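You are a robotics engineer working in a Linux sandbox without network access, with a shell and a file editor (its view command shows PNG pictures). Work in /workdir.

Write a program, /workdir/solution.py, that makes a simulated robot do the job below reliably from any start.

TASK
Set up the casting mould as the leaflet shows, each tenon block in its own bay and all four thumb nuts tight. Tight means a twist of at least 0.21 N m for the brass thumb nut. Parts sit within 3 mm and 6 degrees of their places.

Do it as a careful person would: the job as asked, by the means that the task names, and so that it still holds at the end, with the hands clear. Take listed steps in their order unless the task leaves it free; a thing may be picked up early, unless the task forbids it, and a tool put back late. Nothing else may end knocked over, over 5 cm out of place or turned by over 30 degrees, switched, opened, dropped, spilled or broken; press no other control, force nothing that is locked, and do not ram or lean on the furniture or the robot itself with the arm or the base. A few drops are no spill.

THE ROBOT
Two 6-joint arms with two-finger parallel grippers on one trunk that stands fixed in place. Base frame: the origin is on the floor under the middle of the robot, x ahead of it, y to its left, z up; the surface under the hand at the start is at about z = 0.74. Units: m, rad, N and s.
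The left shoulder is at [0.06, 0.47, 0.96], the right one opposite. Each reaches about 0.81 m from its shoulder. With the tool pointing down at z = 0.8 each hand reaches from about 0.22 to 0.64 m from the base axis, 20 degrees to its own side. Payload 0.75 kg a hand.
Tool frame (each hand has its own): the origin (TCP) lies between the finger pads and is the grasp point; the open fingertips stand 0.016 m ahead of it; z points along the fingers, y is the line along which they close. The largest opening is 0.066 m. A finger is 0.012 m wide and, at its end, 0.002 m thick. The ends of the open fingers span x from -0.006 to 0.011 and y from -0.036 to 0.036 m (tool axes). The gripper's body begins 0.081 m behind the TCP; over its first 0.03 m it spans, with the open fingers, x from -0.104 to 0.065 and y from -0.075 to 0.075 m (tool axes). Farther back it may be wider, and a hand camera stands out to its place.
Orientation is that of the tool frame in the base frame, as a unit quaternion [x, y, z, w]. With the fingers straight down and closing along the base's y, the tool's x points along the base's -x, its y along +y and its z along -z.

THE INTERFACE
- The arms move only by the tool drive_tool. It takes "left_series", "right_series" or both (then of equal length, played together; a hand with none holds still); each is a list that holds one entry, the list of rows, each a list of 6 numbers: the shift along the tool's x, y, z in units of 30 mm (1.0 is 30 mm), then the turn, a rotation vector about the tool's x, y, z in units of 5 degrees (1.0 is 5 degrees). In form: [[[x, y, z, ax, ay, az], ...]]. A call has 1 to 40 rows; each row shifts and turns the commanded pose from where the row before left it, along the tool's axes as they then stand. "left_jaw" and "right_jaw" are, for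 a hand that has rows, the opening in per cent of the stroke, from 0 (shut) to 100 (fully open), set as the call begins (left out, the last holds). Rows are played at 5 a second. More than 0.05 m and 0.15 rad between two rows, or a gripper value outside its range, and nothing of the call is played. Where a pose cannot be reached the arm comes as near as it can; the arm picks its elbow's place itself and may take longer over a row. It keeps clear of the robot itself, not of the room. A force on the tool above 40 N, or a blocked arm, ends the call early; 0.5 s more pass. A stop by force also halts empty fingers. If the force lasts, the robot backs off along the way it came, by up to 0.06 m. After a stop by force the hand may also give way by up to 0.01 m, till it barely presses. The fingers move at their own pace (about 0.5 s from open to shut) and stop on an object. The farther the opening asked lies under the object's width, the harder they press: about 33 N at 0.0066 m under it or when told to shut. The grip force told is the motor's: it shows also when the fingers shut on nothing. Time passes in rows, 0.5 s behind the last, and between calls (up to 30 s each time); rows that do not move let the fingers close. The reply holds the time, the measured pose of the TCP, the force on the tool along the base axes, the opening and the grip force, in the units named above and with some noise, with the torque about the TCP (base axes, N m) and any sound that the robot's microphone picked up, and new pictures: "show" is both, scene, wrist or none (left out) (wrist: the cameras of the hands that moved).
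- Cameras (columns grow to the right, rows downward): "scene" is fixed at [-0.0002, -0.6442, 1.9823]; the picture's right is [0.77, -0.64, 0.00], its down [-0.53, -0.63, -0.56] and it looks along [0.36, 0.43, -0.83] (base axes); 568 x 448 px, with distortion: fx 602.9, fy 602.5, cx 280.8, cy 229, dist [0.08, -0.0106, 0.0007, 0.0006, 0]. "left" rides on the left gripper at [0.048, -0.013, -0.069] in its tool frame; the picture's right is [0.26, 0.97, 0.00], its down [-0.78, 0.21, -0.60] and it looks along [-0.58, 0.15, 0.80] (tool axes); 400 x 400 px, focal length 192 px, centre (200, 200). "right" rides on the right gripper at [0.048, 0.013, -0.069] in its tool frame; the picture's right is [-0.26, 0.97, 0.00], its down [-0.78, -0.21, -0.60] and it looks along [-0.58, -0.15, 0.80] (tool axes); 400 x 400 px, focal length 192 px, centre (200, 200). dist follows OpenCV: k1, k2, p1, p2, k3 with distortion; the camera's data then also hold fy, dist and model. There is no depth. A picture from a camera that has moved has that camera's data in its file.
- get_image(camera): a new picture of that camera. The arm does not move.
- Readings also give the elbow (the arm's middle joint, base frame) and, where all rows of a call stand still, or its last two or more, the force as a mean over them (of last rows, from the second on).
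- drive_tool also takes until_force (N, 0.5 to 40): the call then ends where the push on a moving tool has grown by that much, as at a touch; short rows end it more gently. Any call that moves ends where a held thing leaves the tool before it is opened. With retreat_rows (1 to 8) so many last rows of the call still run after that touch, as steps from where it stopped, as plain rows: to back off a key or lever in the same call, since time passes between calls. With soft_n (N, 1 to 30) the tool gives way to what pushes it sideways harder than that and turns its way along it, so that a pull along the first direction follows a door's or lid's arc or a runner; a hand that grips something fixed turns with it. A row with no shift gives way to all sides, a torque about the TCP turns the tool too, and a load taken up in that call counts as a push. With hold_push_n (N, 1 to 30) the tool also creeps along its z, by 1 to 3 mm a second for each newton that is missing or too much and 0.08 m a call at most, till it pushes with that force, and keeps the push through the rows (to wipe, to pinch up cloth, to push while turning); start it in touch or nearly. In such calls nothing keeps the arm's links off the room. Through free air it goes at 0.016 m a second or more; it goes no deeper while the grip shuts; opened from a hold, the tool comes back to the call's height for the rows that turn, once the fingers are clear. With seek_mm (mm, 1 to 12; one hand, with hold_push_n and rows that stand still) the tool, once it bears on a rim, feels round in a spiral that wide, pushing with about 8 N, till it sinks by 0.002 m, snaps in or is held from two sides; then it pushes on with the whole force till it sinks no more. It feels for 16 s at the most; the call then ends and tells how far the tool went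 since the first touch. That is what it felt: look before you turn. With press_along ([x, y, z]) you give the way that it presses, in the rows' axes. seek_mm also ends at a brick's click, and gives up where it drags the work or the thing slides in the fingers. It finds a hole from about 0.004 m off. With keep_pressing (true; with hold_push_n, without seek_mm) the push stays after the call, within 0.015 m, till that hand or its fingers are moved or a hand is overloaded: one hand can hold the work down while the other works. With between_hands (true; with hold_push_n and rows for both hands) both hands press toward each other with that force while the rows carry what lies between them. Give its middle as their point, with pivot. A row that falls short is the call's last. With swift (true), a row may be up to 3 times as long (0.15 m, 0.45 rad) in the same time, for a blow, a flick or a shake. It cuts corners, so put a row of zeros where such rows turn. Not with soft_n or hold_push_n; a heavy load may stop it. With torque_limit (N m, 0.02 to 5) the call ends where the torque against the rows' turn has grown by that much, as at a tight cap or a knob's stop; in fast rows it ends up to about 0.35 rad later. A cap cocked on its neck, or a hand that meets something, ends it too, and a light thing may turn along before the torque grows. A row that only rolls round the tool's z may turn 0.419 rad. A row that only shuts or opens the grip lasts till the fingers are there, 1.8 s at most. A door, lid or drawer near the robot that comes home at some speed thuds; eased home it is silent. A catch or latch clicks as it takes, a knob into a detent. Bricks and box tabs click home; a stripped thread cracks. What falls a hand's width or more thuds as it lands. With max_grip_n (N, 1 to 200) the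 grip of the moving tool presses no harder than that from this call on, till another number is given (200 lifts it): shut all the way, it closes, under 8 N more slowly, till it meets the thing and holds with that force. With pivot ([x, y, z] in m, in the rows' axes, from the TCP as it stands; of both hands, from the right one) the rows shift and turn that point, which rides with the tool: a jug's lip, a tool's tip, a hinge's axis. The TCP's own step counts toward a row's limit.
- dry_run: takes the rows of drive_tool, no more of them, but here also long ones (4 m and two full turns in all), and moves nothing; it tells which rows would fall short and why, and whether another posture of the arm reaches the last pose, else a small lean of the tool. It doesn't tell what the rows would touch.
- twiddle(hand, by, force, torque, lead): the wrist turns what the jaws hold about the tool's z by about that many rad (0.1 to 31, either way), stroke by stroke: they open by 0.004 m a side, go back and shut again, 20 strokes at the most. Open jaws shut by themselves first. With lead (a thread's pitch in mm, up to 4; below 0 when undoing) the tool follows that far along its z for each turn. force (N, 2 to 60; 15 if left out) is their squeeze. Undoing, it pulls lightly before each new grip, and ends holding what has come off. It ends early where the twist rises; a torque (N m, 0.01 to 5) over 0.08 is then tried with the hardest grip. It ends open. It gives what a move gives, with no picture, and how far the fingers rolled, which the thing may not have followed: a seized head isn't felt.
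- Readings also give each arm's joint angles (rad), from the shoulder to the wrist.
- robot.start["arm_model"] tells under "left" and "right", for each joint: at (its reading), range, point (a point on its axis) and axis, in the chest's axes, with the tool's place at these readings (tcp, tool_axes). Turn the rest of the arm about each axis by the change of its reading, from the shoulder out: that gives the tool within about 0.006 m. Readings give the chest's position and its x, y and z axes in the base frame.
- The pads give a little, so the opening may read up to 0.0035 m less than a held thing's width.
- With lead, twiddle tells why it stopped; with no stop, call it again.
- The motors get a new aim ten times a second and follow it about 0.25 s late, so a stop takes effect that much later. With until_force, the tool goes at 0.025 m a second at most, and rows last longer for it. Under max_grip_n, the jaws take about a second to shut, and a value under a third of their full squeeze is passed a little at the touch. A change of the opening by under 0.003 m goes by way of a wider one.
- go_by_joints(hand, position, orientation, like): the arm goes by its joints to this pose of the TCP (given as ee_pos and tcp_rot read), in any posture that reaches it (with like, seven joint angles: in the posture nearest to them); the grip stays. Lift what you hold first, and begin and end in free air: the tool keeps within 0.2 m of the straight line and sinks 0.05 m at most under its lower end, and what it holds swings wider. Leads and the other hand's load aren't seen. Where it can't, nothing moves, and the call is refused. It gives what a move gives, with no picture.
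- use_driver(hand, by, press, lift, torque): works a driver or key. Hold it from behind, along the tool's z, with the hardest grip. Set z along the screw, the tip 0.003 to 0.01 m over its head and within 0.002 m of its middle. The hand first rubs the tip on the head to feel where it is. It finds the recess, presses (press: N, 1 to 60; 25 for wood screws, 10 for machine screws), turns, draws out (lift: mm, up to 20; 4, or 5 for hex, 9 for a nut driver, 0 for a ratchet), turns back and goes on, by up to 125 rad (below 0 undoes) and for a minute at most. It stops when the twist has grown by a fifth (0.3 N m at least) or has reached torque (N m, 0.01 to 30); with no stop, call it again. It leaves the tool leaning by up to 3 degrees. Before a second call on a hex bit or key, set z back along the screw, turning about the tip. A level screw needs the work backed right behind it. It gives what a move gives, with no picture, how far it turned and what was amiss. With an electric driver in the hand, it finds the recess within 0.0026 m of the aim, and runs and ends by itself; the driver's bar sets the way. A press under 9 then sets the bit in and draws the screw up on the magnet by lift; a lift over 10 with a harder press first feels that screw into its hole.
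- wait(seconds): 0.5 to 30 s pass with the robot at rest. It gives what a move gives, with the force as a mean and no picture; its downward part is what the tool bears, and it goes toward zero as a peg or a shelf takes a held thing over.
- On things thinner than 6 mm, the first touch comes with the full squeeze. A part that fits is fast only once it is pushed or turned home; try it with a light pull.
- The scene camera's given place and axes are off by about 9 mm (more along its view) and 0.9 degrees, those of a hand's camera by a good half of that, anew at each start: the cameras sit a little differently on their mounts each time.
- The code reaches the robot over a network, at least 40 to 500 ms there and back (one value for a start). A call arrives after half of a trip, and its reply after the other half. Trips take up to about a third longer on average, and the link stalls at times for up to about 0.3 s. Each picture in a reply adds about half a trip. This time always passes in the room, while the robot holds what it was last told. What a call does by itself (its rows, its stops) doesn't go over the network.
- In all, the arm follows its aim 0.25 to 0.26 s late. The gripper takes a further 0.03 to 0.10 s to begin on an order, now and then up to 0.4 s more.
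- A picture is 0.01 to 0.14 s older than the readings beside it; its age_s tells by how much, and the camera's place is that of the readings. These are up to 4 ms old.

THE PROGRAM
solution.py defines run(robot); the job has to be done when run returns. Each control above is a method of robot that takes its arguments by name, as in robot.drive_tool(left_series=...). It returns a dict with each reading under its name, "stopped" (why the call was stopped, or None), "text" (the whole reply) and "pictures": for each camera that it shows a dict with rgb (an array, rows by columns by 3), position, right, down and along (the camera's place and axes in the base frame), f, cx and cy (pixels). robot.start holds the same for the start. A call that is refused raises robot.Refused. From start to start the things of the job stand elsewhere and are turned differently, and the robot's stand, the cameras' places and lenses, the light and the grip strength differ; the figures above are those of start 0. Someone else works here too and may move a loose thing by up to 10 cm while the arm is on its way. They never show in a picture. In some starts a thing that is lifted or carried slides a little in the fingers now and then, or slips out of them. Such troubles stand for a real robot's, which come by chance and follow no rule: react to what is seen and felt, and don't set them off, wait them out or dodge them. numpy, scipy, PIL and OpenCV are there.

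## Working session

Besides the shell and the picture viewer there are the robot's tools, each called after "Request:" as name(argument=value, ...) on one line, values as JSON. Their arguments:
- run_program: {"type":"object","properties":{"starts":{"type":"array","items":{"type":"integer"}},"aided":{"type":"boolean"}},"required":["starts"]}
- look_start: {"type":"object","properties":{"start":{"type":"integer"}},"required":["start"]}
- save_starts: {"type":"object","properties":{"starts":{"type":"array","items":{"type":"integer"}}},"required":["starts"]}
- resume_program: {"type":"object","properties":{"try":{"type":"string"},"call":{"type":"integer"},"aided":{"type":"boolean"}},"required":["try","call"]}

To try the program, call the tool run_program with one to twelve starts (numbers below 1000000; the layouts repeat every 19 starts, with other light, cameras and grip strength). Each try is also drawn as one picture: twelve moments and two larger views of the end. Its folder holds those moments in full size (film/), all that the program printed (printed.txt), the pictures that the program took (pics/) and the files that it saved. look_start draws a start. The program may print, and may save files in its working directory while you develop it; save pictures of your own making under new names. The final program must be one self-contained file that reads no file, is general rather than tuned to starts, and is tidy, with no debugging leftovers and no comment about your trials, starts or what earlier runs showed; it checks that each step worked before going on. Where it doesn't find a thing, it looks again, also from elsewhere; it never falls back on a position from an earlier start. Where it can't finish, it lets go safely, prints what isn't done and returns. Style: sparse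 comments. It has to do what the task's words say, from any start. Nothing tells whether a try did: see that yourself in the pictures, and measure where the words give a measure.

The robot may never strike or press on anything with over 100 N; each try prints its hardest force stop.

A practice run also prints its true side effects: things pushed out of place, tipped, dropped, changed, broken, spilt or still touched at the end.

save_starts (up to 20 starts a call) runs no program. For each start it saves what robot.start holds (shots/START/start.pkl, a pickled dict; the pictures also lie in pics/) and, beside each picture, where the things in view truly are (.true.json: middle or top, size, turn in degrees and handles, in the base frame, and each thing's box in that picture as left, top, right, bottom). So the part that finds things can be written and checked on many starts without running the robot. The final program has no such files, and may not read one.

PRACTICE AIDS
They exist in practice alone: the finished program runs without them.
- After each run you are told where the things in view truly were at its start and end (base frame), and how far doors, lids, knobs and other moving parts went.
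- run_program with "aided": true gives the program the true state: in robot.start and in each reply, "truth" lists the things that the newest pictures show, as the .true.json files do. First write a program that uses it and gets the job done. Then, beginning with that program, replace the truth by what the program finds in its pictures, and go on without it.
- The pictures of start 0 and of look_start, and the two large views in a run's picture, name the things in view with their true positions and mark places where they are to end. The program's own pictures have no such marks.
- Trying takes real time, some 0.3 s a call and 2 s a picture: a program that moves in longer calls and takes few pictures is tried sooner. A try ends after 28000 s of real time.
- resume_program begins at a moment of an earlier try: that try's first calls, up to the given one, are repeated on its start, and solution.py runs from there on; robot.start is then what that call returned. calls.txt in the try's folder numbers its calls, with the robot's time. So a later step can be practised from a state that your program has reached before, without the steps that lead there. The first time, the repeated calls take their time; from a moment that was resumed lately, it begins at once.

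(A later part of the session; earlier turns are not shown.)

```bash
cd /workdir; cat src/e_world.py
```

```text
# ---------------------------------------------------------------- finding things

class Sight(View):
    """A view that also knows how strongly each pixel speaks for or against each hue."""

    def sort_colours(self, scene):
        grid = np.mgrid[4:self.size[0]:8, 4:self.size[1]:8].reshape(2, -1).T
        _, stuff, normal, _ = cast(scene + self.hand, self.T[:3, 3], self.rays(grid))
        log = np.log(self.smooth + 12)
        cast_of = log[grid[:, 1], grid[:, 0]] - LOG_COLOUR[stuff]
        wooden = np.isin(stuff, [MATERIAL['table'], MATERIAL['tray']])
        wood = wooden & (normal[:, 2] > 0.9) & (np.ptp(cast_of, axis=1) < 0.3)
        log -= np.median(cast_of[wood], 0) if wood.sum() > 20 else 0
        u, v, light = log[..., 0] - log[..., 1], log[..., 2] - log[..., 1], log.max(2) - np.log(112)
        glare = np.where((self.smooth.max(2) > 225) & (light > 0.65), (-10 * v).clip(0, 0.4), -1)
        scores = {'red': (u - 0.50) / 0.12, 'green': np.minimum(-u - 0.03, -v - 0.1) / 0.07,
                  'blue': (cv2.GaussianBlur(v, (0, 0), 0.8) - 0.18) / 0.1, 'gold': np.maximum((-v - 0.62) / 0.12, glare),
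                  'pale': np.minimum.reduce([(0.15 - np.abs(u)) / 0.05, (0.21 - np.abs(v)) / 0.06, (light - 0.05) / 0.1])}
        weight = ((light + 0.9) / 0.3).clip(0, 1)
        dark_grey = (np.hypot(u, v) < 0.17) & (light < -0.35)
        self.hues = {hue: (score.clip(-1, 1) * weight * np.where(dark_grey, 0.3, 1)).astype(np.float32)
                     for hue, score in scores.items()}
        # The plies on the blue block's sides blur to grey, which stands out from wood only.
        wooden = cv2.resize(wooden.reshape(-1, len(range(4, self.size[1], 8))).T.astype(np.uint8), self.size) > 0
        beside_blue = cv2.dilate(cv2.erode(self.hues['blue'], np.ones((2, 2))), np.ones((31, 31))) > 0.5
        plies = beside_blue & (cv2.blur(v - u, (3, 3)) > -0.22) & (cv2.blur(light, (3, 3)) < 0.15)
        self.hues['blue'] = np.where(plies, np.maximum(self.hues['blue'], 0.6 * wooden), self.hues['blue'])
        ply = np.ones([2 * int(1.6 * MM * self.focus[0] / max(self.T[2, 3] - 0.05, 0.07)) + 1] * 2)
        for block in BLOCKS:
            self.hues[block.hue] = cv2.morphologyEx(self.hues[block.hue], cv2.MORPH_CLOSE, ply)

    def render(self, scene):
        """Depth and owner of every pixel, at half resolution."""
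        shape = (self.size[1] // 2, self.size[0] // 2)
        grid = np.indices(shape)[::-1].reshape(2, -1).T * 2 + 0.5
        depth, _, _, owner = cast(scene + self.hand, self.T[:3, 3], self.rays(grid))
        return depth.reshape(shape), owner.reshape(shape)

    def overlap(self, kind, poses, evidence, depth):
        """For each pose of a part: the evidence summed over its outline, and its visible area in pixels."""
        R, p = poses[:, :3, :3].transpose(0, 2, 1), poses[:, None, :3, 3] - self.T[:3, 3]
        points = kind.skin @ R + p
        facing = -np.einsum('nki,nki->nk', kind.normals @ R, points)
        z = np.maximum(points @ self.T[:3, 2], 1e-3)
        pixel = np.rint(self.project(points + self.T[:3, 3])).astype(int)
        x, y = pixel[..., 0].clip(0, self.size[0] - 1), pixel[..., 1].clip(0, self.size[1] - 1)
        seen = (x == pixel[..., 0]) & (y == pixel[..., 1]) & (depth[y // 2, x // 2] > z - 5 * MM)
        area = kind.areas * facing.clip(0) * self.focus[0] ** 2 / z ** 3 * seen
        return (area * evidence[y, x]).sum(1), area.sum(1)


def climb(merit, mean, sigma, count=250, rounds=6):
    """Maximise by sampling ever more closely about the best samples. Gives the best one and its merit."""
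    best = np.array([mean], float)
    for k in range(rounds):
        parents = best[RANDOM.integers(len(best), size=count)]
        swarm = np.vstack([best, parents + RANDOM.standard_normal(parents.shape) * sigma * 0.55 ** k])
        merits = merit(swarm)
        best = swarm[np.argsort(-merits)[:12]]
    return best[0], merits.max()


def poses_of(positions, R):
    T = np.tile(np.eye(4), (len(positions), 1, 1))
    T[:, :3, 3], T[:, :3, :3] = positions, R
    return T


def turns_by(vectors):
    return Rotation.from_rotvec(vectors).as_matrix()


class Ground:
    """Heights of whatever a thing could rest on, round a point."""

    def __init__(self, scene, centre):
        self.corner = centre[:2] - 0.15
        xy = self.corner + np.indices((101, 101)).reshape(2, -1).T * 3 * MM
        eye = np.array([*centre[:2], 20.0])
        rays = np.column_stack([xy, np.zeros(len(xy))]) - eye
        depth = cast([body for body in scene if body not in STUD_BODIES + [CLIPS]], eye, rays)[0]
        self.heights = np.where(np.isfinite(depth), eye[2] * (1 - depth), TABLE_Z).reshape(101, 101)

    def __call__(self, points):
        cell = np.rint((points[..., :2] - self.corner) / (3 * MM)).astype(int).clip(0, 100)
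        return self.heights[cell[..., 0], cell[..., 1]]


def overlaps(kind, poses, seen):
    return sum(np.array(view.overlap(kind, poses, evidence, depth)) for view, evidence, depth in seen)


def best_resting(kind, R, near, ground, seen):
    """Where a part that lies in the attitude R covers the most evidence."""
    def poses(x):
        return poses_of(np.column_stack([x[:, :2], ground(x) + kind.depth(R)]), turns_by(x[:, 2:] * UP) @ R)

    sigma = np.array([*[0.004 + 0.2 * kind.half.max()] * 2, 1.8 if kind.is_round or kind is END_WALL else 1.0])
    x, _ = climb(lambda x: overlaps(kind, poses(x), seen)[0], (*near[:2], 0), sigma, *((70, 5) if kind.is_round else (150, 7)))
    return poses(x[None])[0]


def best_leaning(kind, start, slant, ground, seen):
    """The pose near a first guess, at any tilt, in which a part touches the ground and covers the most evidence."""
    def poses(x):
        return poses_of(start[:3, 3] + x[:, :3], turns_by(x[:, 3:]) @ start[:3, :3])

    def merit(x):
        T = poses(x)
        rim = kind.rim @ T[:, :3, :3].transpose(0, 2, 1) + T[:, None, :3, 3]
        afloat = np.abs((rim[..., 2] - ground(rim)).min(1))
        score, area = overlaps(kind, T, seen)
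        return score / (area.mean() + 1) - 0.015 * (afloat / MM - 1.5).clip(0)

    return poses(climb(merit, np.zeros(6), np.r_[[3 * MM] * 3, [1.5 * slant] * 3], 120, 6)[0][None])[0]


def lying_flat(kind, T, ground):
    """The nearest pose in which a part rests on level ground."""
    up = T[2, :3]
    if kind.is_round:
        ups = [np.r_[unit(up[:2] + 1e-9) * norm(R[2, :2]), (R @ turn[:3, :3])[2, 2]] for R in kind.rests for turn in kind.turns]
    else:
        ups = [sign * axis for axis in np.eye(3) if axis @ kind.half < 0.05 for sign in (1, -1)]
    axis = T[:3, :3] @ max(ups, key=lambda candidate: candidate @ up)
    R = rot(unit(np.cross(axis, UP)) * np.arccos(min(axis[2], 1))) @ T[:3, :3]
    level = np.percentile(ground(apply(pose(T[:3, 3], R), kind.rim * 0.9)), 95)
    return pose((*T[:2, 3], level + kind.depth(R)), R)


def find_tray(picture):
    """The working frame in the base frame, from a picture that shows the tray and the plate."""
    view, cell = Sight(picture), 6 * MM
    x, y = np.meshgrid(np.arange(0.0, 1.1, cell), np.arange(-0.8, 0.8, cell), indexing='ij')
    pixels = view.project(np.dstack([x, y, np.full_like(x, TRAY_HEIGHT + 8 * MM)]))
    log = np.log(view.colours(pixels) + 12)
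    yellowish = (log[..., 1] - log[..., 2]).clip(-0.1, 0.5)
    light = log[..., 1] - np.median(log[..., 1])
    wood = (yellowish * (light + 0.3).clip(0, 0.8) * view.inside(pixels)).astype(np.float32)
    gx, gy = np.meshgrid(np.arange(-40, 41) * cell, np.arange(-80, 81) * cell, indexing='ij')
    best = (-1, None)
    for yaw in np.arange(-24, 25, 3) * DEG:
        local = np.dstack([gx, gy, 0 * gx]) @ rot_z(yaw)
        on_tray, on_plate = (((local > body.shape.low) & (local < body.shape.high))[..., :2].all(2) for body in (TRAY, PLATE))
        match = cv2.matchTemplate(wood, (on_tray & ~on_plate).astype(np.float32), cv2.TM_CCOEFF_NORMED)
        i, j = np.unravel_index(match.argmax(), match.shape)
        if match[i, j] > best[0]:
            best = (match[i, j], pose((x[i + 40, j + 80], y[i + 40, j + 80], TRAY_HEIGHT), rot_z(yaw)))
    told, view.T = view.T, inv(best[1]) @ view.T
    _, fit = locate_camera(view, FURNITURE, spread(10, 0.9))
    ahead = view.project([[0, 0, 0], [0, 0.1, 0], [0, -0.1, 0]])
    view.T = told
    middle, left, right = view.on_level(ahead, TRAY_HEIGHT)
    return pose(middle, rot_z(np.arctan2(right[0] - left[0], left[1] - right[1]))), fit


class World:
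    """What is known of the things on the table."""

    def __init__(self):
        self.parts = []

    def scene(self, *without):
        return [body for body in FURNITURE + self.parts if body not in without]

    def loose(self, kind):
        return [part for part in self.parts if part.kind is kind and part.seat is None]

    def find_leaflet(self, views):
        strip = np.array([(0, y, h) for y in range(-205, 206, 10) for h in (-12, 8, 20, 40)]) * MM @ LEAFLET_LEAN.T
        sign = np.tile([-1, 1, 1, 1], len(strip) // 4)
        seen = [(view, view.render(self.scene(LEAFLET, TABLE))[0]) for view in views]

        def merit(x):
            points = strip @ turns_by(x[:, 2:] * UP).transpose(0, 2, 1) + (x * [1, 1, 0] - 7 * MM * UP)[:, None]
            total = 0
            for view, depth in seen:
                pixel = view.project(points)
                u, v = np.rint(pixel).astype(int).clip(0, view.size - 1).transpose(2, 0, 1)
                total += (view.hues['pale'][v, u] * sign * view.inside(pixel) * np.isinf(depth[v // 2, u // 2])).sum(1)
            return total

        x, _ = climb(merit, (0.2, 0.0, 0.0), np.array([0.015, 0.1, 3 * DEG]), 600, 7)
        LEAFLET.T = pose((*x[:2], -7 * MM), rot_z(x[2]))
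        locate_body(LEAFLET, views, self.scene(), spread((5, 8, 1), (0.1, 0.5, 1.2)))

    def coverage(self, part, view):
        """The share of a part's visible outline that has its hue, and that outline's area."""
        hue = view.hues[part.kind.hue]
        points = apply(part.T, part.kind.skin)
        facing = ((part.kind.normals @ part.T[:3, :3].T) * (view.T[:3, 3] - points)).sum(1)
        z = (points - view.T[:3, 3]) @ view.T[:3, 2]
        pixel = view.project(points)
        seen = (facing > 0) & view.inside(pixel, 1) & (z > 0.02)
        if seen.any():
            seen[seen] = cast(self.scene(part) + view.hand, view.T[:3, 3], points[seen] - view.T[:3, 3])[0] > 0.99
        if not seen.any():
            return 0.0, 0.0
        area = (part.kind.areas * facing * view.focus[0] ** 2 / z ** 3)[seen]
        x, y = np.rint(pixel[seen]).astype(int).T
        return np.average(hue[y, x] > 0, weights=area * (0.1 + np.abs(hue[y, x]))), area.sum()

    def coverage_in(self, part, views):
        share, area = np.array([self.coverage(part, view) for view in views]).T
        return share @ area / max(area.sum(), 1)

    def missing(self):
        return [kind for kind in KINDS if sum(part.kind is kind for part in self.parts) < kind.count]

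    def check_racks(self, views):
        for kind, T in RACKED:
            self.parts.append(Part(kind, T.copy()))
        for part in self.parts[::-1]:
            part.fit, part.racked = locate_body(part, views, self.scene(), spread((1, 2, 0.2), (0.3, 0.3, 0.7)))[1], True
            if part.fit < 0.22 or self.coverage_in(part, views) < 0.4:
                self.parts.remove(part)

    def absorb(self, view, *spared):
        """Forget the parts that a view shows to be gone, and add those that it shows anew."""
        for part in [part for part in self.parts if part.seat is None and part not in spared]:
            share, area = self.coverage(part, view)
            distance = norm(part.T[:3, 3] - view.T[:3, 3])
            if area > max(2 * part.kind.quarter * (view.focus[0] / distance) ** 2, 60) and distance < 0.45:
                if share < 0.2:
                    self.parts.remove(part)
                elif len(part.views) == 1:
                    self.refit(part, part.views + [view])
        self.discover(view, [kind for kind in KINDS if sum(part.kind is kind and (part.racked or bool(part.seat)) for part in self.parts) < kind.count])

    def discover(self, view, kinds):
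        scene = self.scene()
        depth, owner = view.render(scene)
        hit = view.T[:3, 3] + view.rays(np.indices(depth.shape)[::-1].reshape(2, -1).T * 2 + 0.5) * depth.reshape(-1, 1).clip(0, 9)
        near = ((hit > [-0.3, -0.66, -0.02]) & (hit < [0.36, 0.5, 0.2])).all(1).reshape(depth.shape)
        barred = ~near | (owner >= len(scene)) | (owner == scene.index(LEAFLET))
        for hue in ('blue', 'green', 'red', 'pale', 'gold'):
            if hue not in [kind.hue for kind in kinds]:
                continue
            alike = [k for k, body in enumerate(scene) if body in STUD_BODIES
                     or isinstance(body, Part) and (body.kind.hue == hue or hue in ('pale', 'gold'))]
            known = cv2.dilate((barred | np.isin(owner, alike)).astype(np.uint8), np.ones((3, 3))).repeat(2, 0).repeat(2, 1) > 0
            evidence = np.where(known, view.hues[hue].clip(max=0), view.hues[hue])
            count, labels, stats, centres = cv2.connectedComponentsWithStats(
                cv2.morphologyEx((evidence > 0.1).astype(np.uint8), cv2.MORPH_OPEN, np.ones((2, 2))))
            for k in sorted(range(1, count), key=lambda k: -stats[k, 4])[:10]:
                blob = np.argwhere((labels == k) & (evidence > 0))[:, ::-1]
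                for _ in range(3):
                    part = self.explain(view, [kind for kind in kinds if kind.hue == hue], blob, evidence, depth) if len(blob) > 14 else None
                    if part is None:
                        break
                    hull = cv2.convexHull(np.rint(view.project(apply(part.T, part.kind.rim))).clip(-9999, 9999).astype(np.int32))
                    taken = cv2.dilate(cv2.fillConvexPoly(np.zeros(evidence.shape, np.uint8), hull, 1), np.ones((5, 5))) > 0
                    evidence[taken] = evidence[taken].clip(max=0)
                    blob = blob[evidence[blob[:, 1], blob[:, 0]] > 0]

    def explain(self, view, kinds, blob, evidence, depth):
        """Add the resting part that best covers a blob of unexplained pixels, if any does."""
        middle = blob[norm(blob - blob.mean(0), axis=1).argmin()]
        ray, distance = view.rays(middle)[0], depth[middle[1] // 2, middle[0] // 2]
        foot, scale = view.T[:3, 3] + ray * distance, (view.focus[0] / distance) ** 2
        kinds = [kind for kind in kinds if len(blob) > 0.8 * kind.quarter * scale]
        if not kinds:
            return None
        ground, seen, found = Ground(self.scene(), foot), [(view, cv2.GaussianBlur(evidence, (0, 0), 0.8), depth)], []
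        for kind in kinds:
            for R in kind.rests:
                T = best_resting(kind, R, foot + ray * kind.depth(R) / ray[2], ground, seen)
                score, area = overlaps(kind, T[None], seen)[:, 0]
                if score > max(0.3 * area, 10) and area > 1.2 * kind.quarter * scale:
                    found.append((score * (1 if R is kind.rests[0] else 0.85), kind, T))
        if not found:
            return None
        _, kind, T = max(found, key=lambda entry: entry[0])
        part, before = Part(kind, T), self.parts
        rivals = self.crossing(part)
        if any(rival.seat or rival.kind.quarter > kind.quarter for rival in rivals):
            return None
        self.parts = [other for other in before if other not in rivals] + [part]
        if self.refit(part, [view]) < max([0.15] + [0.8 * rival.fit for rival in rivals if rival.kind is kind]):
            self.parts = before
            return None
        return part

    def crossing(self, part):
        """The other parts that would share a part's space."""
        return [other for other in self.parts if other is not part and any(
            clearance(apply(a.T, a.kind.skin * 0.6), [b]) < 0 for a, b in ((part, other), (other, part)))]

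    def review(self, views, parts=None):
        """Fit each loose part to the views that show it best, and drop the doubtful and the surplus ones."""
        for part in parts or [part for part in self.parts if part.seat is None and not part.racked]:
            share, area = np.array([self.coverage(part, view) for view in views]).T
            best = [views[k] for k in np.argsort(-area)[:4] if area[k] > 0.08 * area.max()]
            if not best or self.refit(part, best, thorough=True) < 0.15 or self.coverage_in(part, views) < 0.4:
                self.parts.remove(part)
        self.prune()

    def prune(self):
        for part in sorted(self.parts, key=lambda part: part.fit):
            surplus = sum(other.kind is part.kind for other in self.parts) > part.kind.count
            if part.seat is None and not part.racked and (surplus or self.crossing(part)):
                self.parts.remove(part)

    def refit(self, part, views, thorough=False):
        """Sharpen a loose part's pose in some views. Gives the support that its edges find."""
        kind, scene, start = part.kind, self.scene(), part.T
        part.views, part.racked = views, False
        ground, slant, results = Ground(self.scene(part), start[:3, 3]), np.clip(0.2 / kind.half.max(), 2, 15), []

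        def is_level(T):
            return np.ptp(ground(T[:3, 3] + (kind.rim @ T[:3, :3].T) * np.linspace(0.3, 1, 4)[:, None, None])) < 2 * MM

        def settle(T):
            part.T = lying_flat(kind, T, ground)
            fit = locate_body(part, views, scene, spread((3, 3, 0.3), (0.2, 0.2, slant)))[1]
            results.append((fit, 0.06 * is_level(part.T) + 0.03 * (part.T[2, 2] > 0.9), part.T))
            return fit * is_level(part.T)

        def polish(T):
            part.T = T
            fit = locate_body(part, views, scene, spread(2, slant * 0.4))[1]
            results.append((fit, -0.25 * is_level(part.T), part.T))

        if settle(start) < 0.45 or thorough:
            seen = [(view, *self.evidence_for(part, view)) for view in views]
            rested = [best_resting(kind, R, start[:3, 3], ground, seen) for R in kind.rests]
            order = np.argsort(-overlaps(kind, np.array(rested), seen)[0])
            for T in rested + [rested[0] @ pose(R=rot_z(np.pi / (1 + (kind in BLOCKS))))] * (kind in BLOCKS + [END_WALL]):
                settle(T)
            if not all(map(is_level, [start, rested[0]])) or max(result[0] for result in results) < 0.3:
                polish(start)
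                for T in (start, rested[0], rested[order[0] or order[1]]):
                    polish(best_leaning(kind, T, slant * DEG, ground, seen))
            scores = overlaps(kind, np.array([T for *_, T in results]), seen)[0]
            results = [(fit, bonus + score / max(scores.max(), 1), T) for (fit, bonus, T), score in zip(results, scores)]
        part.fit, _, T = max(results, key=lambda result: result[0] + result[1])
        part.T = kind.upright(T)
        if kind in BLOCKS and abs(T[2, 0]) < 0.7:
            top = max((kind.upright(T @ pose(R=rot_x(a))) for a in (0, np.pi / 2)), key=lambda face: face[2, 2])
            part.T = top @ pose(R=rot_x(np.pi / 2 * (self.stripes(top, part.views) > 0.06)))
        return part.fit

    def confirm(self, part, view):
        """Refit a loose part with a close view. Gives whether it is still about there."""
        share, area = self.coverage(part, view)
        if area < 150:
            return True
        if share > 0.65:
            if part.racked:
                locate_body(part, [view], self.scene(), spread((1, 1, 0.2), (0.3, 0.3, 0.7)))
            else:
                self.refit(part, [view] + part.views[:2])
        there = share > 0.65 and self.support(part, view) > 0.3 and self.coverage(part, view)[0] > 0.7
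        if not there and share > 0.2:
            there = self.refit(part, [view], thorough=True) > 0.2 and self.coverage(part, view)[0] > 0.6
        if not there:
            self.parts.remove(part)
        elif part.kind is NUT and abs(part.T[2, 2]) > 0.97:
            self.check_hub(part, view)
        return there

    def check_hub(self, nut, view):
        """Find which way up a nut lies. Its hub shows only faintly, but with the hub up its disc lies lower."""
        seen, place, fits, poses = nut.T, nut.T[:3, 3], [], []
        for T, play in ((pose(place), 0.3), (pose(place, rot_x(np.pi)), 0.3), (pose(place - 3 * MM * UP), 4)):
            nut.T = T
            fits.append(locate_body(nut, [view], self.scene(), spread((3, 3, play), 0.2))[1])
            poses.append(nut.T)
        hub_up = fits[1] - fits[0] + 0.03 * (place[2] - nut.T[2, 3]) / MM > 0.05
        nut.T = seen if hub_up == (seen[2, 2] < 0) else poses[int(hub_up)]

    def support(self, body, view):
        """How well a body's edges lie on those of a picture, from 0 to 1."""
        edges = Edges(view, [body], self.scene(body) + [body] + view.hand, 3.0).search(3)
        fit = (edges.score * np.exp(-0.5 * (edges.offset / edges.slack / 0.8) ** 2)).max(1, initial=0)
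        return float(np.average(fit, weights=edges.weight)) if len(fit) else 0.0

    def judge(self, part, views, fits, poses):
        """Merits of some poses of a part, from the support of their edges and the hue within their outlines."""
        score, area = np.zeros((2, len(poses)))
        for view in views:
            evidence, depth = self.evidence_for(part, view)
            for k, T in enumerate(poses):
                shown = view.render([Body(part.shape, T)])[0] < depth
                score[k], area[k] = score[k] + evidence[::2, ::2][shown].sum(), area[k] + shown.sum()
        return fits + score / max(area.mean(), 30) * (0.1 if part.kind.hue in ('pale', 'gold') else 0.5)

    def is_seated(self, part, seat, views):
        """Whether a part is in a seat, as it is unless the views show it elsewhere or not at all."""
        kind, believed, slant = part.kind, part.T, np.clip(0.1 / part.kind.half.max(), 1, 5)
        part.T = seat.T.copy()
        if sum(self.coverage(part, view)[1] for view in views) < 120:
            return True
        found = []
        for T, cov in ((seat.T, spread((0.7, 0.7, 0.2), 0.3 * slant)), (believed, spread(3, 2 * slant))):
            part.T = T.copy()
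            found.append((locate_body(part, views, self.scene(), cov)[1], part.T))
        part.T = found[0][1]
        shown = self.coverage_in(part, views) > 0.45
        if not shown or found[0][0] < 0.25:
            part.T = believed
            found.append((self.refit(part, views, thorough=True), part.T))
        merits = self.judge(part, views, *zip(*found))
        merits[0] += 0.08 if shown else -1
        part.fit, part.T = found[merits.argmax()]
        limit = (5 if kind is NUT else 3) * MM
        return shown and norm(apply(kind.nearest(part.T, seat.T), kind.rim) - apply(seat.T, kind.rim), axis=1).max() < limit

    def evidence_for(self, part, view):
        """A view's evidence for a part, less what other parts account for, and the depth of what may hide it."""
        scene = self.scene(part, TABLE)
        depth, owner = view.render(scene)
        hue = view.hues[part.kind.hue]
        alike = [k for k, body in enumerate(scene) if body is LEAFLET or body in self.parts and body.kind.hue == part.kind.hue]
        known = np.isin(owner, alike).repeat(2, 0).repeat(2, 1)
        return cv2.GaussianBlur(np.where(known, hue.clip(max=0), hue), (0, 0), 0.8), depth

    @staticmethod
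    def stripes(T, views):
        """Contrast of the plies across a block's upper face. They show on its sides, not on its top."""
        grid = np.dstack([*np.meshgrid(np.linspace(-15, 15, 9), np.linspace(-11, 11, 33), indexing='ij'), np.full((9, 33), 16)])
        points, found = apply(T, grid * MM), [0.0]
        for view in views:
            to_face, pixels = points.reshape(-1, 3) - view.T[:3, 3], view.project(points)
            if view.inside(pixels).all() and norm(pixels[4, 0] - pixels[4, -1]) > 12:
                if (cast(view.hand, view.T[:3, 3], to_face)[0] > 1).all():
                    profile = np.median(np.log(view.colours(pixels) + 12).mean(2), 0)
                    ticks = np.arange(len(profile))
                    found.append((profile - np.polyval(np.polyfit(ticks, profile, 4), ticks)).std())
        return np.median(found[1:] or found)
```

```bash
cd /workdir; sed -n 80,448p src/g_plan.py
```

```text
    cost += 5 * (unit(target - (poses @ camera)[:, :3, 3]) @ across) ** 2
    best = (np.inf, None)
    for k in np.argsort(cost)[:250]:
        if cost[k] >= best[0]:
            break
        if room_at(arm, q[k], 66, scene) > 0.028:
            seen = in_sight(arm, q[k], sights, scene)
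            if seen and cost[k] + 5 * (1 - seen) < best[0]:
                best = (cost[k] + 5 * (1 - seen), q[k])
    return best[1]


BULK = hand_points(10)[ConvexHull(hand_points(10)).vertices]
SKEWS = list(itertools.product((0, -7, 7), repeat=2))
STUD_TOPS = np.array([(x, y, STUD_TOP - down) for x, y in STUDS for down in (2, 12, 22)]) * MM
HOVER = 0.045


class Grasps:
    """The ways to hold a kind of part: the tool's poses in the part's frame, the widths in mm, and costs."""

    def __init__(self, kind):
        rows = []
        for axis, along, across in self.pinches(kind):
            long, short = (k for k in range(3) if k != axis)
            closing, step = np.eye(3)[axis], 5 if kind.is_round else 10
            for sign, angle in itertools.product((1,) if kind.is_round else (1, -1), np.arange(0, 360, step) * DEG):
                ahead = rot(closing * angle) @ np.eye(3)[short]
                R = np.column_stack([np.cross(sign * closing, ahead), sign * closing, ahead])
                for u, w in itertools.product(along, across):
                    point = (u * np.eye(3)[long] + w * np.eye(3)[short]) * MM
                    if kind is NUT or w * ahead[short] <= 0 and (kind not in BLOCKS or u * ahead[long] <= 0):
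                        shallow = (w - 2.8) / 2.5 if kind is NUT else w * MM / kind.half[short]
                        cost = 0.35 * (u / (12 if kind in BLOCKS else 30)) ** 2 + 0.5 * shallow ** 2
                        rows.append((pose(point - R @ PINCH, R), 2 * kind.half[axis] / MM, cost))
        self.tools, self.widths, self.costs = (np.array(column) for column in zip(*rows))

    @staticmethod
    def pinches(kind):
        """For each axis that the fingers may close along: where they may pinch, along and across the part (mm)."""
        def both(*values):
            return sorted({sign * value for value in values for sign in (1, -1)})

        if kind in BLOCKS:
            return [(0, both(0, 7), both(0, 7)), (1, both(0, 10), both(0, 7)), (2, both(0, 10), both(0, 7))]
        return {END_WALL: [(1, both(0, 8, 39, 47, 54), both(8, 15))],
                BAY_WALL: [(1, both(0, 12, 24, 36, 46, 55, 63), both(7, 14))],
                BAR: [(1, both(0, 15, 30, 45), both(0, 1.5, 3))],
                WASHER: [(1, [0], both(0, 1.5, 3))],
                NUT: [(1, [0], [0, 2, 4])]}[kind]


GRASPS = {kind: Grasps(kind) for kind in KINDS}


def spun(kind, T):
    return [T @ pose(R=rot_z(a * DEG)) for a in range(0, 360, 10 if kind.is_round else 360)]


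def hand_room(T, opening, scene, most):
    """Clearance of the hand, where the bulk behind the fingers needs four times as much as they do."""
    points = hand_at(np.eye(4), opening)
    near = points[:, 2] > -0.035
    points = apply(T, points)
    room = clearance(points[near], scene, most)
    if room > -3 * MM:
        stud_tops = clearance(apply(PLATE.T, STUD_TOPS), [Body(HAND_BULK, T)], 4 * abs(most) + 4 * MM) - 3 * MM
        bulk = clearance(points[~near], scene, min(stud_tops, 4 * abs(most)))
        room = min(room, bulk, bulk / 4)
    return room


class Site:
    """Poses that a part may have, and what it costs each arm to be there with each grasp."""

    def __init__(self, arms, kind, poses, surcharges, scene, gaps, rise, margin, tools=None, skews=SKEWS[:1], sag=0.0):
        self.kind, self.scene, self.gaps, self.margin, self.sag, self.known = kind, scene + [ROOM], gaps, margin, sag, {}
        self.widths = GRASPS[kind].widths
        self.tools = GRASPS[kind].tools if tools is None else tools
        twists = np.array([pose(PINCH) @ pose(R=rot(np.array([a, 0, b]) * DEG)) @ pose(-PINCH) for a, b in skews])
        self.poses, self.twists = np.repeat(poses, len(skews), 0), np.tile(twists, (len(poses), 1, 1))
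        surcharges = np.add.outer(surcharges * np.ones(len(poses)), 0.15 * norm(skews, axis=1)).ravel()
        self.cost = np.full((len(arms), len(self.poses), len(self.tools)), np.inf, np.float32)
        for k, (where, twist) in enumerate(zip(self.poses, self.twists)):
            T = where @ self.tools @ twist
            bottom = where[2, 3] - kind.depth(where[:3, :3])
            lean = np.arccos(-T[:, 2, 2].clip(-1, 1))
            fine = (lean < 66 * DEG) & ((T[:, 2, :3] @ TIPS.T).min(1) + T[:, 2, 3] > bottom - (tools is not None))
            fine &= (T[:, 2, :3] @ BULK.T).min(1) + T[:, 2, 3] > TABLE_Z
            low, high = T[fine], T[fine] + pose(rise * UP) - np.eye(4)
            for a, arm in enumerate(arms):
                self.cost[a, k, fine] = (np.maximum(strain(arm.solve(low)), strain(arm.solve(high)))
                                         + 0.6 * lean[fine] ** 2 + surcharges[k])

    def tool(self, k, n):
        return self.poses[k] @ self.tools[n] @ self.twists[k]

    def allows(self, k, n, width=None):
        """The widest opening that leaves the hand room, or 0; then that grasp is struck off."""
        if (k, n) not in self.known:
            T, width, margin = shifted(self.tool(k, n), -self.sag * UP), width or self.widths[n], self.margin
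            scene = self.scene + [Body(self.kind.shape, self.poses[k])]
            openings = [min(width + 2 * g, 66) for g in self.gaps] * int(hand_room(T, width, self.scene, margin) >= margin)
            self.known[k, n] = next((o for o in openings if hand_room(T, o, scene, margin) >= margin), 0)
            if not self.known[k, n]:
                self.cost[:, k, n] = np.inf
        return self.known[k, n]

    def best(self, a, n, width=None):
        """The cheapest pose that an arm can serve with a grasp, or None."""
        while np.isfinite(self.cost[a, :, n].min()):
            k = self.cost[a, :, n].argmin()
            if self.allows(k, n, width):
                return k
        return None


def seat_site(arms, seat, scene, margin, tools=None):
    """The poses in which a part may be let go: in its seat, or far enough in to slide the rest of the way."""
    kind, poses, surcharges = seat.kind, [], []
    ways = {BAY_WALL: [(29, 0), (31, 4), (31, -4), (34, 6), (34, -6), (36, 8), (36, -8)],
            BAR: [(0, 0), (3, 0), (8, 0)], WASHER: [(0, 0), (2, 0), (6, 0)]}
    for drop, tilt in ways.get(kind, [(0, 0), (1.5, 0)]):
        middle = pose(((seat.entry + drop * MM) / 2 - kind.half[2]) * UP)
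        T = seat.T @ middle @ pose(R=rot_x(tilt * DEG)) @ inv(middle) @ pose(drop * MM * UP)
        alike = [same for turn in kind.turns for same in spun(kind, T @ turn)]
        poses, surcharges = poses + alike, surcharges + [abs(drop - 29 * (kind is BAY_WALL)) / 12 + abs(tilt) / 8] * len(alike)
    sag = 2.5 * MM * (margin > MM and not kind.is_round)
    return Site(arms, kind, poses, np.array(surcharges), scene, (6, 4, 2.5), 0.03, margin, tools, sag=sag)


def staging_site(arms, kind, scene, margin, tools=None):
    """Free, level places where a part can be put down to be taken anew."""
    rests = [turn[:3, :3] for turn in kind.turns]
    if kind in BLOCKS:
        rests = [rot_x(a * DEG) for a in range(0, 360, 90)]
    elif kind is NUT:
        rests += [rot_y(np.pi / 2), rot_y(-np.pi / 2)]
    options = [(R, 2.0 * (kind.is_round and abs(R[2, 2]) < 0.5), kind.depth(R)) for R in rests]
    if tools is not None:
        as_held = [leaning(0, tilt * DEG) @ tools[0, :3, :3].T for tilt in (0, 25, 50)]
        options += [(R, 4 + 150 * kind.depth(R), kind.depth(R)) for R in as_held]
        options = [(R, cost, max(depth, margin + MM - (apply(tools[0], TIPS) @ R[2]).min())) for R, cost, depth in options]
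    spots = [(x, y) for y in (-40, 40, -120, 120, -200, 200, -290, 290) for x in (-185, -225)]
    spots += [(x, y) for y in (-290, 250) for x in (-50, 40)]
    poses, surcharges, used = [], [], []
    for spot in np.array(spots) * MM:
        level = level_under(np.r_[spot, 0.2], FURNITURE)
        if len(used) > 6 or any(norm(spot - other) < 0.06 for other in used):
            continue
        for yaw, (R, cost, depth) in itertools.product(range(0, 360, 30), options):
            T = pose((*spot, level + depth), rot_z(yaw * DEG) @ R)
            outline = apply(T, kind.rim)
            outline[:, 2] = level + 0.008
            if outline[:, 0].min() > -0.29 and clearance(outline, [body for body in scene if body is not TABLE], 0.02) > (
                    0.018 if level < -MM else 0.007) and clearance(outline, [b for b in scene if isinstance(b, Part)]) > 0.02:
                poses, surcharges = poses + [T], surcharges + [cost]
        used += [spot] * any(np.allclose(T[:2, 3], spot) for T in poses)
    return Site(arms, kind, np.reshape(poses, (-1, 4, 4)), np.array(surcharges), scene, (8, 5), HOVER, margin, tools)


class Plan:
    """The first leg of a part's way: who takes it how, and whether to its seat or a stop. Or it is only shoved."""

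    def __init__(self, cost, arm, tool, width, opening, direct=False, stop=None, shove=None):
        self.cost, self.arm, self.tool, self.width, self.opening = cost, arm, tool, width, opening
        self.direct, self.stop, self.shove = direct, stop, shove


def direct_plan(arms, source, target, costs):
    total = source.cost.min(1) + 1.5 * target.cost.min(1) + costs
    while np.isfinite(total.min()):
        a, n = np.unravel_index(total.argmin(), total.shape)
        k = source.best(a, n) if target.best(a, n) is not None else None
        cost = source.cost[a, :, n].min() + 1.5 * target.cost[a, :, n].min() + costs[n]
        if k is not None and cost <= total[a, n]:
            return Plan(cost, arms[a], source.tool(k, n), source.widths[n], source.allows(k, n), True)
        total[a, n] = cost if k is not None else np.inf
    return None


def staged_plan(arms, source, staging, target, costs, stops):
    """The cheapest way to the seat with so many stops on the table."""
    for site in (source, target):
        if all([site.best(a, n) is None for a, n in np.argwhere(np.isfinite(site.cost.min(1)))]):
            return None
    while len(staging.poses):
        holding, resting = [1.5 * target.cost.min(1) + costs], []
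        for _ in range(stops):
            resting.append((staging.cost + holding[-1][:, None]).min((0, 2)) + 2.0)
            holding.append((staging.cost + resting[-1][:, None]).min(1) + 0.5 * costs)
        total = source.cost.min(1) + holding.pop()
        if not np.isfinite(total.min()):
            break
        first = a, n = np.unravel_index(total.argmin(), total.shape)
        visits = []
        while resting:
            k = (staging.cost[a, :, n] + resting.pop()).argmin()
            visits.append((k, n))
            a, n = np.unravel_index((staging.cost[:, k] + holding.pop()).argmin(), total.shape)
            visits.append((k, n))
        if all([staging.allows(*visit) for visit in visits]):
            (a, n), k = first, source.best(*first)
            return Plan(total.min(), arms[a], source.tool(k, n), source.widths[n], source.allows(k, n),
                        stop=staging.poses[visits[0][0]])
    return None


def awkward_plan(arms, part, scene):
    """A shallow or askew hold on a part that no regular grasp reaches, to carry it to a better place."""
    kind, plans = part.kind, []
    arm = min(arms, key=lambda arm: norm(arm.base[:3, 3] - part.T[:3, 3]))
    outward = part.T[:3, 3] - arm.base[:3, 3]
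    pad = np.array([(x, 0, z) for x in np.linspace(-2, 7, 5) for z in (15.5, 13, 10, 7)]) * MM

    def hold(x, axis):
        R = rot_z(x[0]) @ rot_x(x[1]) @ leaning(0, x[2], np.pi * (x[6] > 0))
        closing = R[:, 1] @ part.T[:3, :3]
        normal = unit(closing * [1, 1, 0]) if kind.is_round else np.eye(3)[axis]
        T = pose(apply(part.T, x[3:6] - normal * (x[3:6] @ normal)) - R @ PINCH, R)
        skew, width = np.arccos(min(abs(closing @ normal), 1)), 2 * kind.half[axis] / MM
        return T, normal, skew, width, min(width + 9 + 40 * skew, 66)

    def bite(T, normal, side):
        """How far the pad on one side reaches over the face that it is to press on (mm)."""
        points = apply(inv(part.T) @ T, pad + [0, side, 0])
        inside = kind.half - np.abs(points)
        if kind.is_round:
            return np.minimum(inside[:, 2], 0.6 * kind.half[0] - np.abs(points @ np.cross(UP, normal))).max() / MM
        return inside[:, normal == 0].min(1).max() / MM

    def merit(x, axis):
        T, normal, skew, _, opening = hold(x, axis)
        q, depth = arm.solve(T), min(bite(T, normal, side * kind.half[axis]) for side in (-0.7, 0.7))
        beyond = np.maximum(q - UPPER, LOWER - q) + 0.015
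        flaws = 200 * beyond.clip(0).sum() + 2 * max(3.5 - depth, 0) + 30 * max(skew - 0.45, 0)
        value = 0.3 * min(depth, 6) - 3 * skew - 20 * norm(x[3:6]) - 0.5 * x[2] ** 2 - flaws
        if flaws > 8:
            return value - 8
        room = min(hand_room(T, opening, scene + [ROOM, part], 2 * MM), hand_room(T, opening - 8, scene, 2 * MM)) / MM
        return value + min(room, 4 * room)

    for axis in [1] if kind.is_round else [k for k in range(3) if kind.half[k] < 0.025 and abs(part.T[2, k]) < 0.7]:
        for _ in range(3):
            x, value = climb(lambda swarm: np.array([merit(x, axis) for x in swarm]),
                             (np.arctan2(outward[1], outward[0]), 0, 0.55, *(0.6 * kind.half * part.T[2, :3]), -0.7),
                             np.array([0.7, 0.2, 0.25, *(0.45 * kind.half), 1]), 600, 9)
            T, _, _, width, opening = hold(x, axis)
            if value > -2 and np.isfinite(strain(arm.solve(T))):
                plans.append(Plan(20 - value, arm, T, width, opening))
    return min(plans, key=lambda plan: plan.cost, default=None)


def shove_goal(arms, part, way, scene):
    """The shortest slide in one direction that leaves a part easy to grasp, and its cost; or None."""
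    kind, level, outline = part.kind, level_under(part.T[:3, 3], scene), apply(part.T, part.kind.rim)
    outline[:, 2] = outline[:, 2].clip(level + 5 * MM)
    room = clearance(outline, scene + [ROOM], 2 * MM) - MM
    for length in np.arange(1, 16) * 0.01:
        T = shifted(part.T, length * way)
        if clearance(outline + length * way, scene + [ROOM], 2 * MM) < room or abs(level_under(T[:3, 3], scene) - level) > 2 * MM:
            break
        if round(length * 100) % 3 == 0:
            site = Site(arms, kind, spun(kind, shifted(T, -0.012 * way))[::2], 0, scene, (9, 6), HOVER, 1.4 * MM)
            costs = site.cost + GRASPS[kind].costs
            for _, k, n in np.argwhere(costs < 2.4)[np.argsort(costs[costs < 2.4])[:150]]:
                if site.allows(k, n):
                    return length * way, costs[:, k, n].min() + 20 * length
    return None


def rakes(part, way):
    """Tool poses that set a fingertip behind a part, each after its cost and with the jaw's opening."""
    across, heading, rim = np.cross(UP, way), np.arctan2(way[1], way[0]), apply(part.T, part.kind.rim)
    for share in (0, -0.25, 0.25, -0.5, 0.5):
        eye = part.T[:3, 3] + share * np.ptp(rim @ across) / 2 * across - 0.2 * way
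        (distance,), _, (normal,), _ = cast([part], eye, way[None])
        if normal @ way > -0.75:
            continue
        edge = eye + distance * way
        edge[2] = rim[norm((rim - edge)[:, :2], axis=1) < 0.025, 2].max()
        for side, tilt, opening in itertools.product((-1, 1), np.arange(-55, 56, 10) * DEG, (66, 0)):
            R = leaning(heading + side * np.pi / 2, tilt)
            corner = min(TIPS @ R.T, key=lambda tip: tip[2]) - opening / 2 * MM * way
            cost = 3 * share ** 2 + 4 * (1 + normal @ way) + tilt ** 2 + 0.5 * (not opening)
            for depth, behind in itertools.product((3, 4.5, 7), (1, 2, 4, 7)):
                yield cost + 6 / depth + 1 / behind, pose(edge - (behind * way + depth * UP) * MM - corner, R), opening


def shove_plan(arms, part, scene):
    """A stroke of one fingertip that slides a part out of a tight spot, or None."""
    best = (np.inf, None)
    for heading in np.arange(0, 360, 15) * DEG:
        way = rot_z(heading + yaw_of(part.T) * (not part.kind.is_round))[:, 0]
        options = list(rakes(part, way))
        goal = options and shove_goal(arms, part, way, scene)
        if not goal:
            continue
        (shift, onward), (costs, tools, openings) = goal, map(np.array, zip(*options))
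        stations = (0 * way, 0.5 * shift, shift, HOVER * UP)
        for arm in arms:
            total = costs + onward + np.max([strain(arm.solve(tools + pose(step) - np.eye(4))) for step in stations], 0)
            for k in np.argsort(total)[:400]:
                if total[k] >= best[0]:
                    break
                if hand_room(tools[k], openings[k], scene + [ROOM, part], MM) > 0.5 * MM and all(
                        hand_room(shifted(tools[k], step), openings[k], scene + [ROOM], MM) > 0.5 * MM for step in stations[1:]):
                    best = (total[k], Plan(22 if part.kind is NUT else 18, arm, tools[k], 0, openings[k], shove=shift))
    return best[1]


def plan_for(arms, part, seat, scene, quick=False):
    """How to begin bringing a part to its seat, or None. A dear direct way is weighed against ways with stops."""
    kind, costs = part.kind, GRASPS[part.kind].costs
    shove = part.misses > (3 if kind is NUT else 1) and shove_plan(arms, part, scene)
    if shove:
        return shove
    for margin in (1.4 * MM, 0.6 * MM):
        source = Site(arms, kind, spun(kind, part.T), 0, scene, (9, 6, 4), HOVER, margin, skews=SKEWS)
        target = seat_site(arms, seat, scene, margin)
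        plans = [direct_plan(arms, source, target, costs)]
        if quick:
            return plans[0]
        if plans[0] is None or plans[0].cost > 4:
            staging = staging_site(arms, kind, scene, margin)
            for stops in (1, 2, 3):
                if stops == 1 or not any(plans):
                    plans.append(staged_plan(arms, source, staging, target, costs, stops))
        if any(plans):
            return min(filter(None, plans), key=lambda plan: plan.cost)
    plans = filter(None, [awkward_plan(arms, part, scene), shove_plan(arms, part, scene)])
    return min(plans, key=lambda plan: plan.cost, default=None)


def meeting(giver, taker, seat, scene):
    """The pose in which a held part is to pass to the other hand, and that hand's grasp in the part's frame."""
    kind, grasps, middle = seat.kind, GRASPS[seat.kind], (giver.base[:3, 3] + taker.base[:3, 3]) / 2
    poses = np.array([pose(middle + (x, 0, z), rot_z(yaw * DEG) @ rot_y(pitch * DEG) @ rot_x(roll * DEG))
                      for x, z, yaw, pitch, roll in itertools.product(
                          (0.24, 0.29), (-0.12, -0.06), (-30, 0, 30, 150, 180, 210), (0, -25, 25), range(45, 360, 90))])
    q = giver.solve(poses @ inv(giver.grip))
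    costs = strain(q) + 10 * poses[:, 2, 3] + 3 * poses[:, 2, 0] ** 2
    roomy = [k for k in np.argsort(costs)[:60] if np.isfinite(costs[k]) and room_at(giver, q[k], 66, scene) > 0.02][:24]
    site = Site([taker], kind, poses[roomy], costs[roomy], scene, (11,), 0, 3 * MM)
    target, staging = seat_site([taker], seat, scene, 1.4 * MM), staging_site([taker], kind, scene, 1.4 * MM)
    hand = [Body(hand_shape(66), inv(giver.grip))]

    def onward():
        return np.minimum(target.cost[0].min(0), 4 + staging.cost[0].min(0, initial=np.inf))

    while roomy:
        before = onward()
        total = site.cost[0] + 3 * grasps.costs + before
        k, n = np.unravel_index(total.argmin(), total.shape)
        if not np.isfinite(total[k, n]):
            break
        standoff = taker.solve(site.tool(k, n) @ pose(-0.06 * UP))
        if min(clearance(hand_at(grasps.tools[n], grasps.widths[n] + extra), hand) for extra in (0, 22)) < 7 * MM:
            site.cost[0, :, n] = np.inf
        elif strain(standoff) > 1.5 or room_at(taker, standoff, 66, scene + giver.bodies(q[roomy[k]])) < 0.015:
            site.cost[0, k, n] = np.inf
        elif site.allows(k, n):
            if target.best(0, n) is None and len(staging.poses):
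                staging.best(0, n)
            if onward()[n] == before[n]:
                return site.poses[k], grasps.tools[n], target.cost[0, :, n].min() < 6
    raise Trouble(f'the {kind.name} cannot be passed to the other hand')
```

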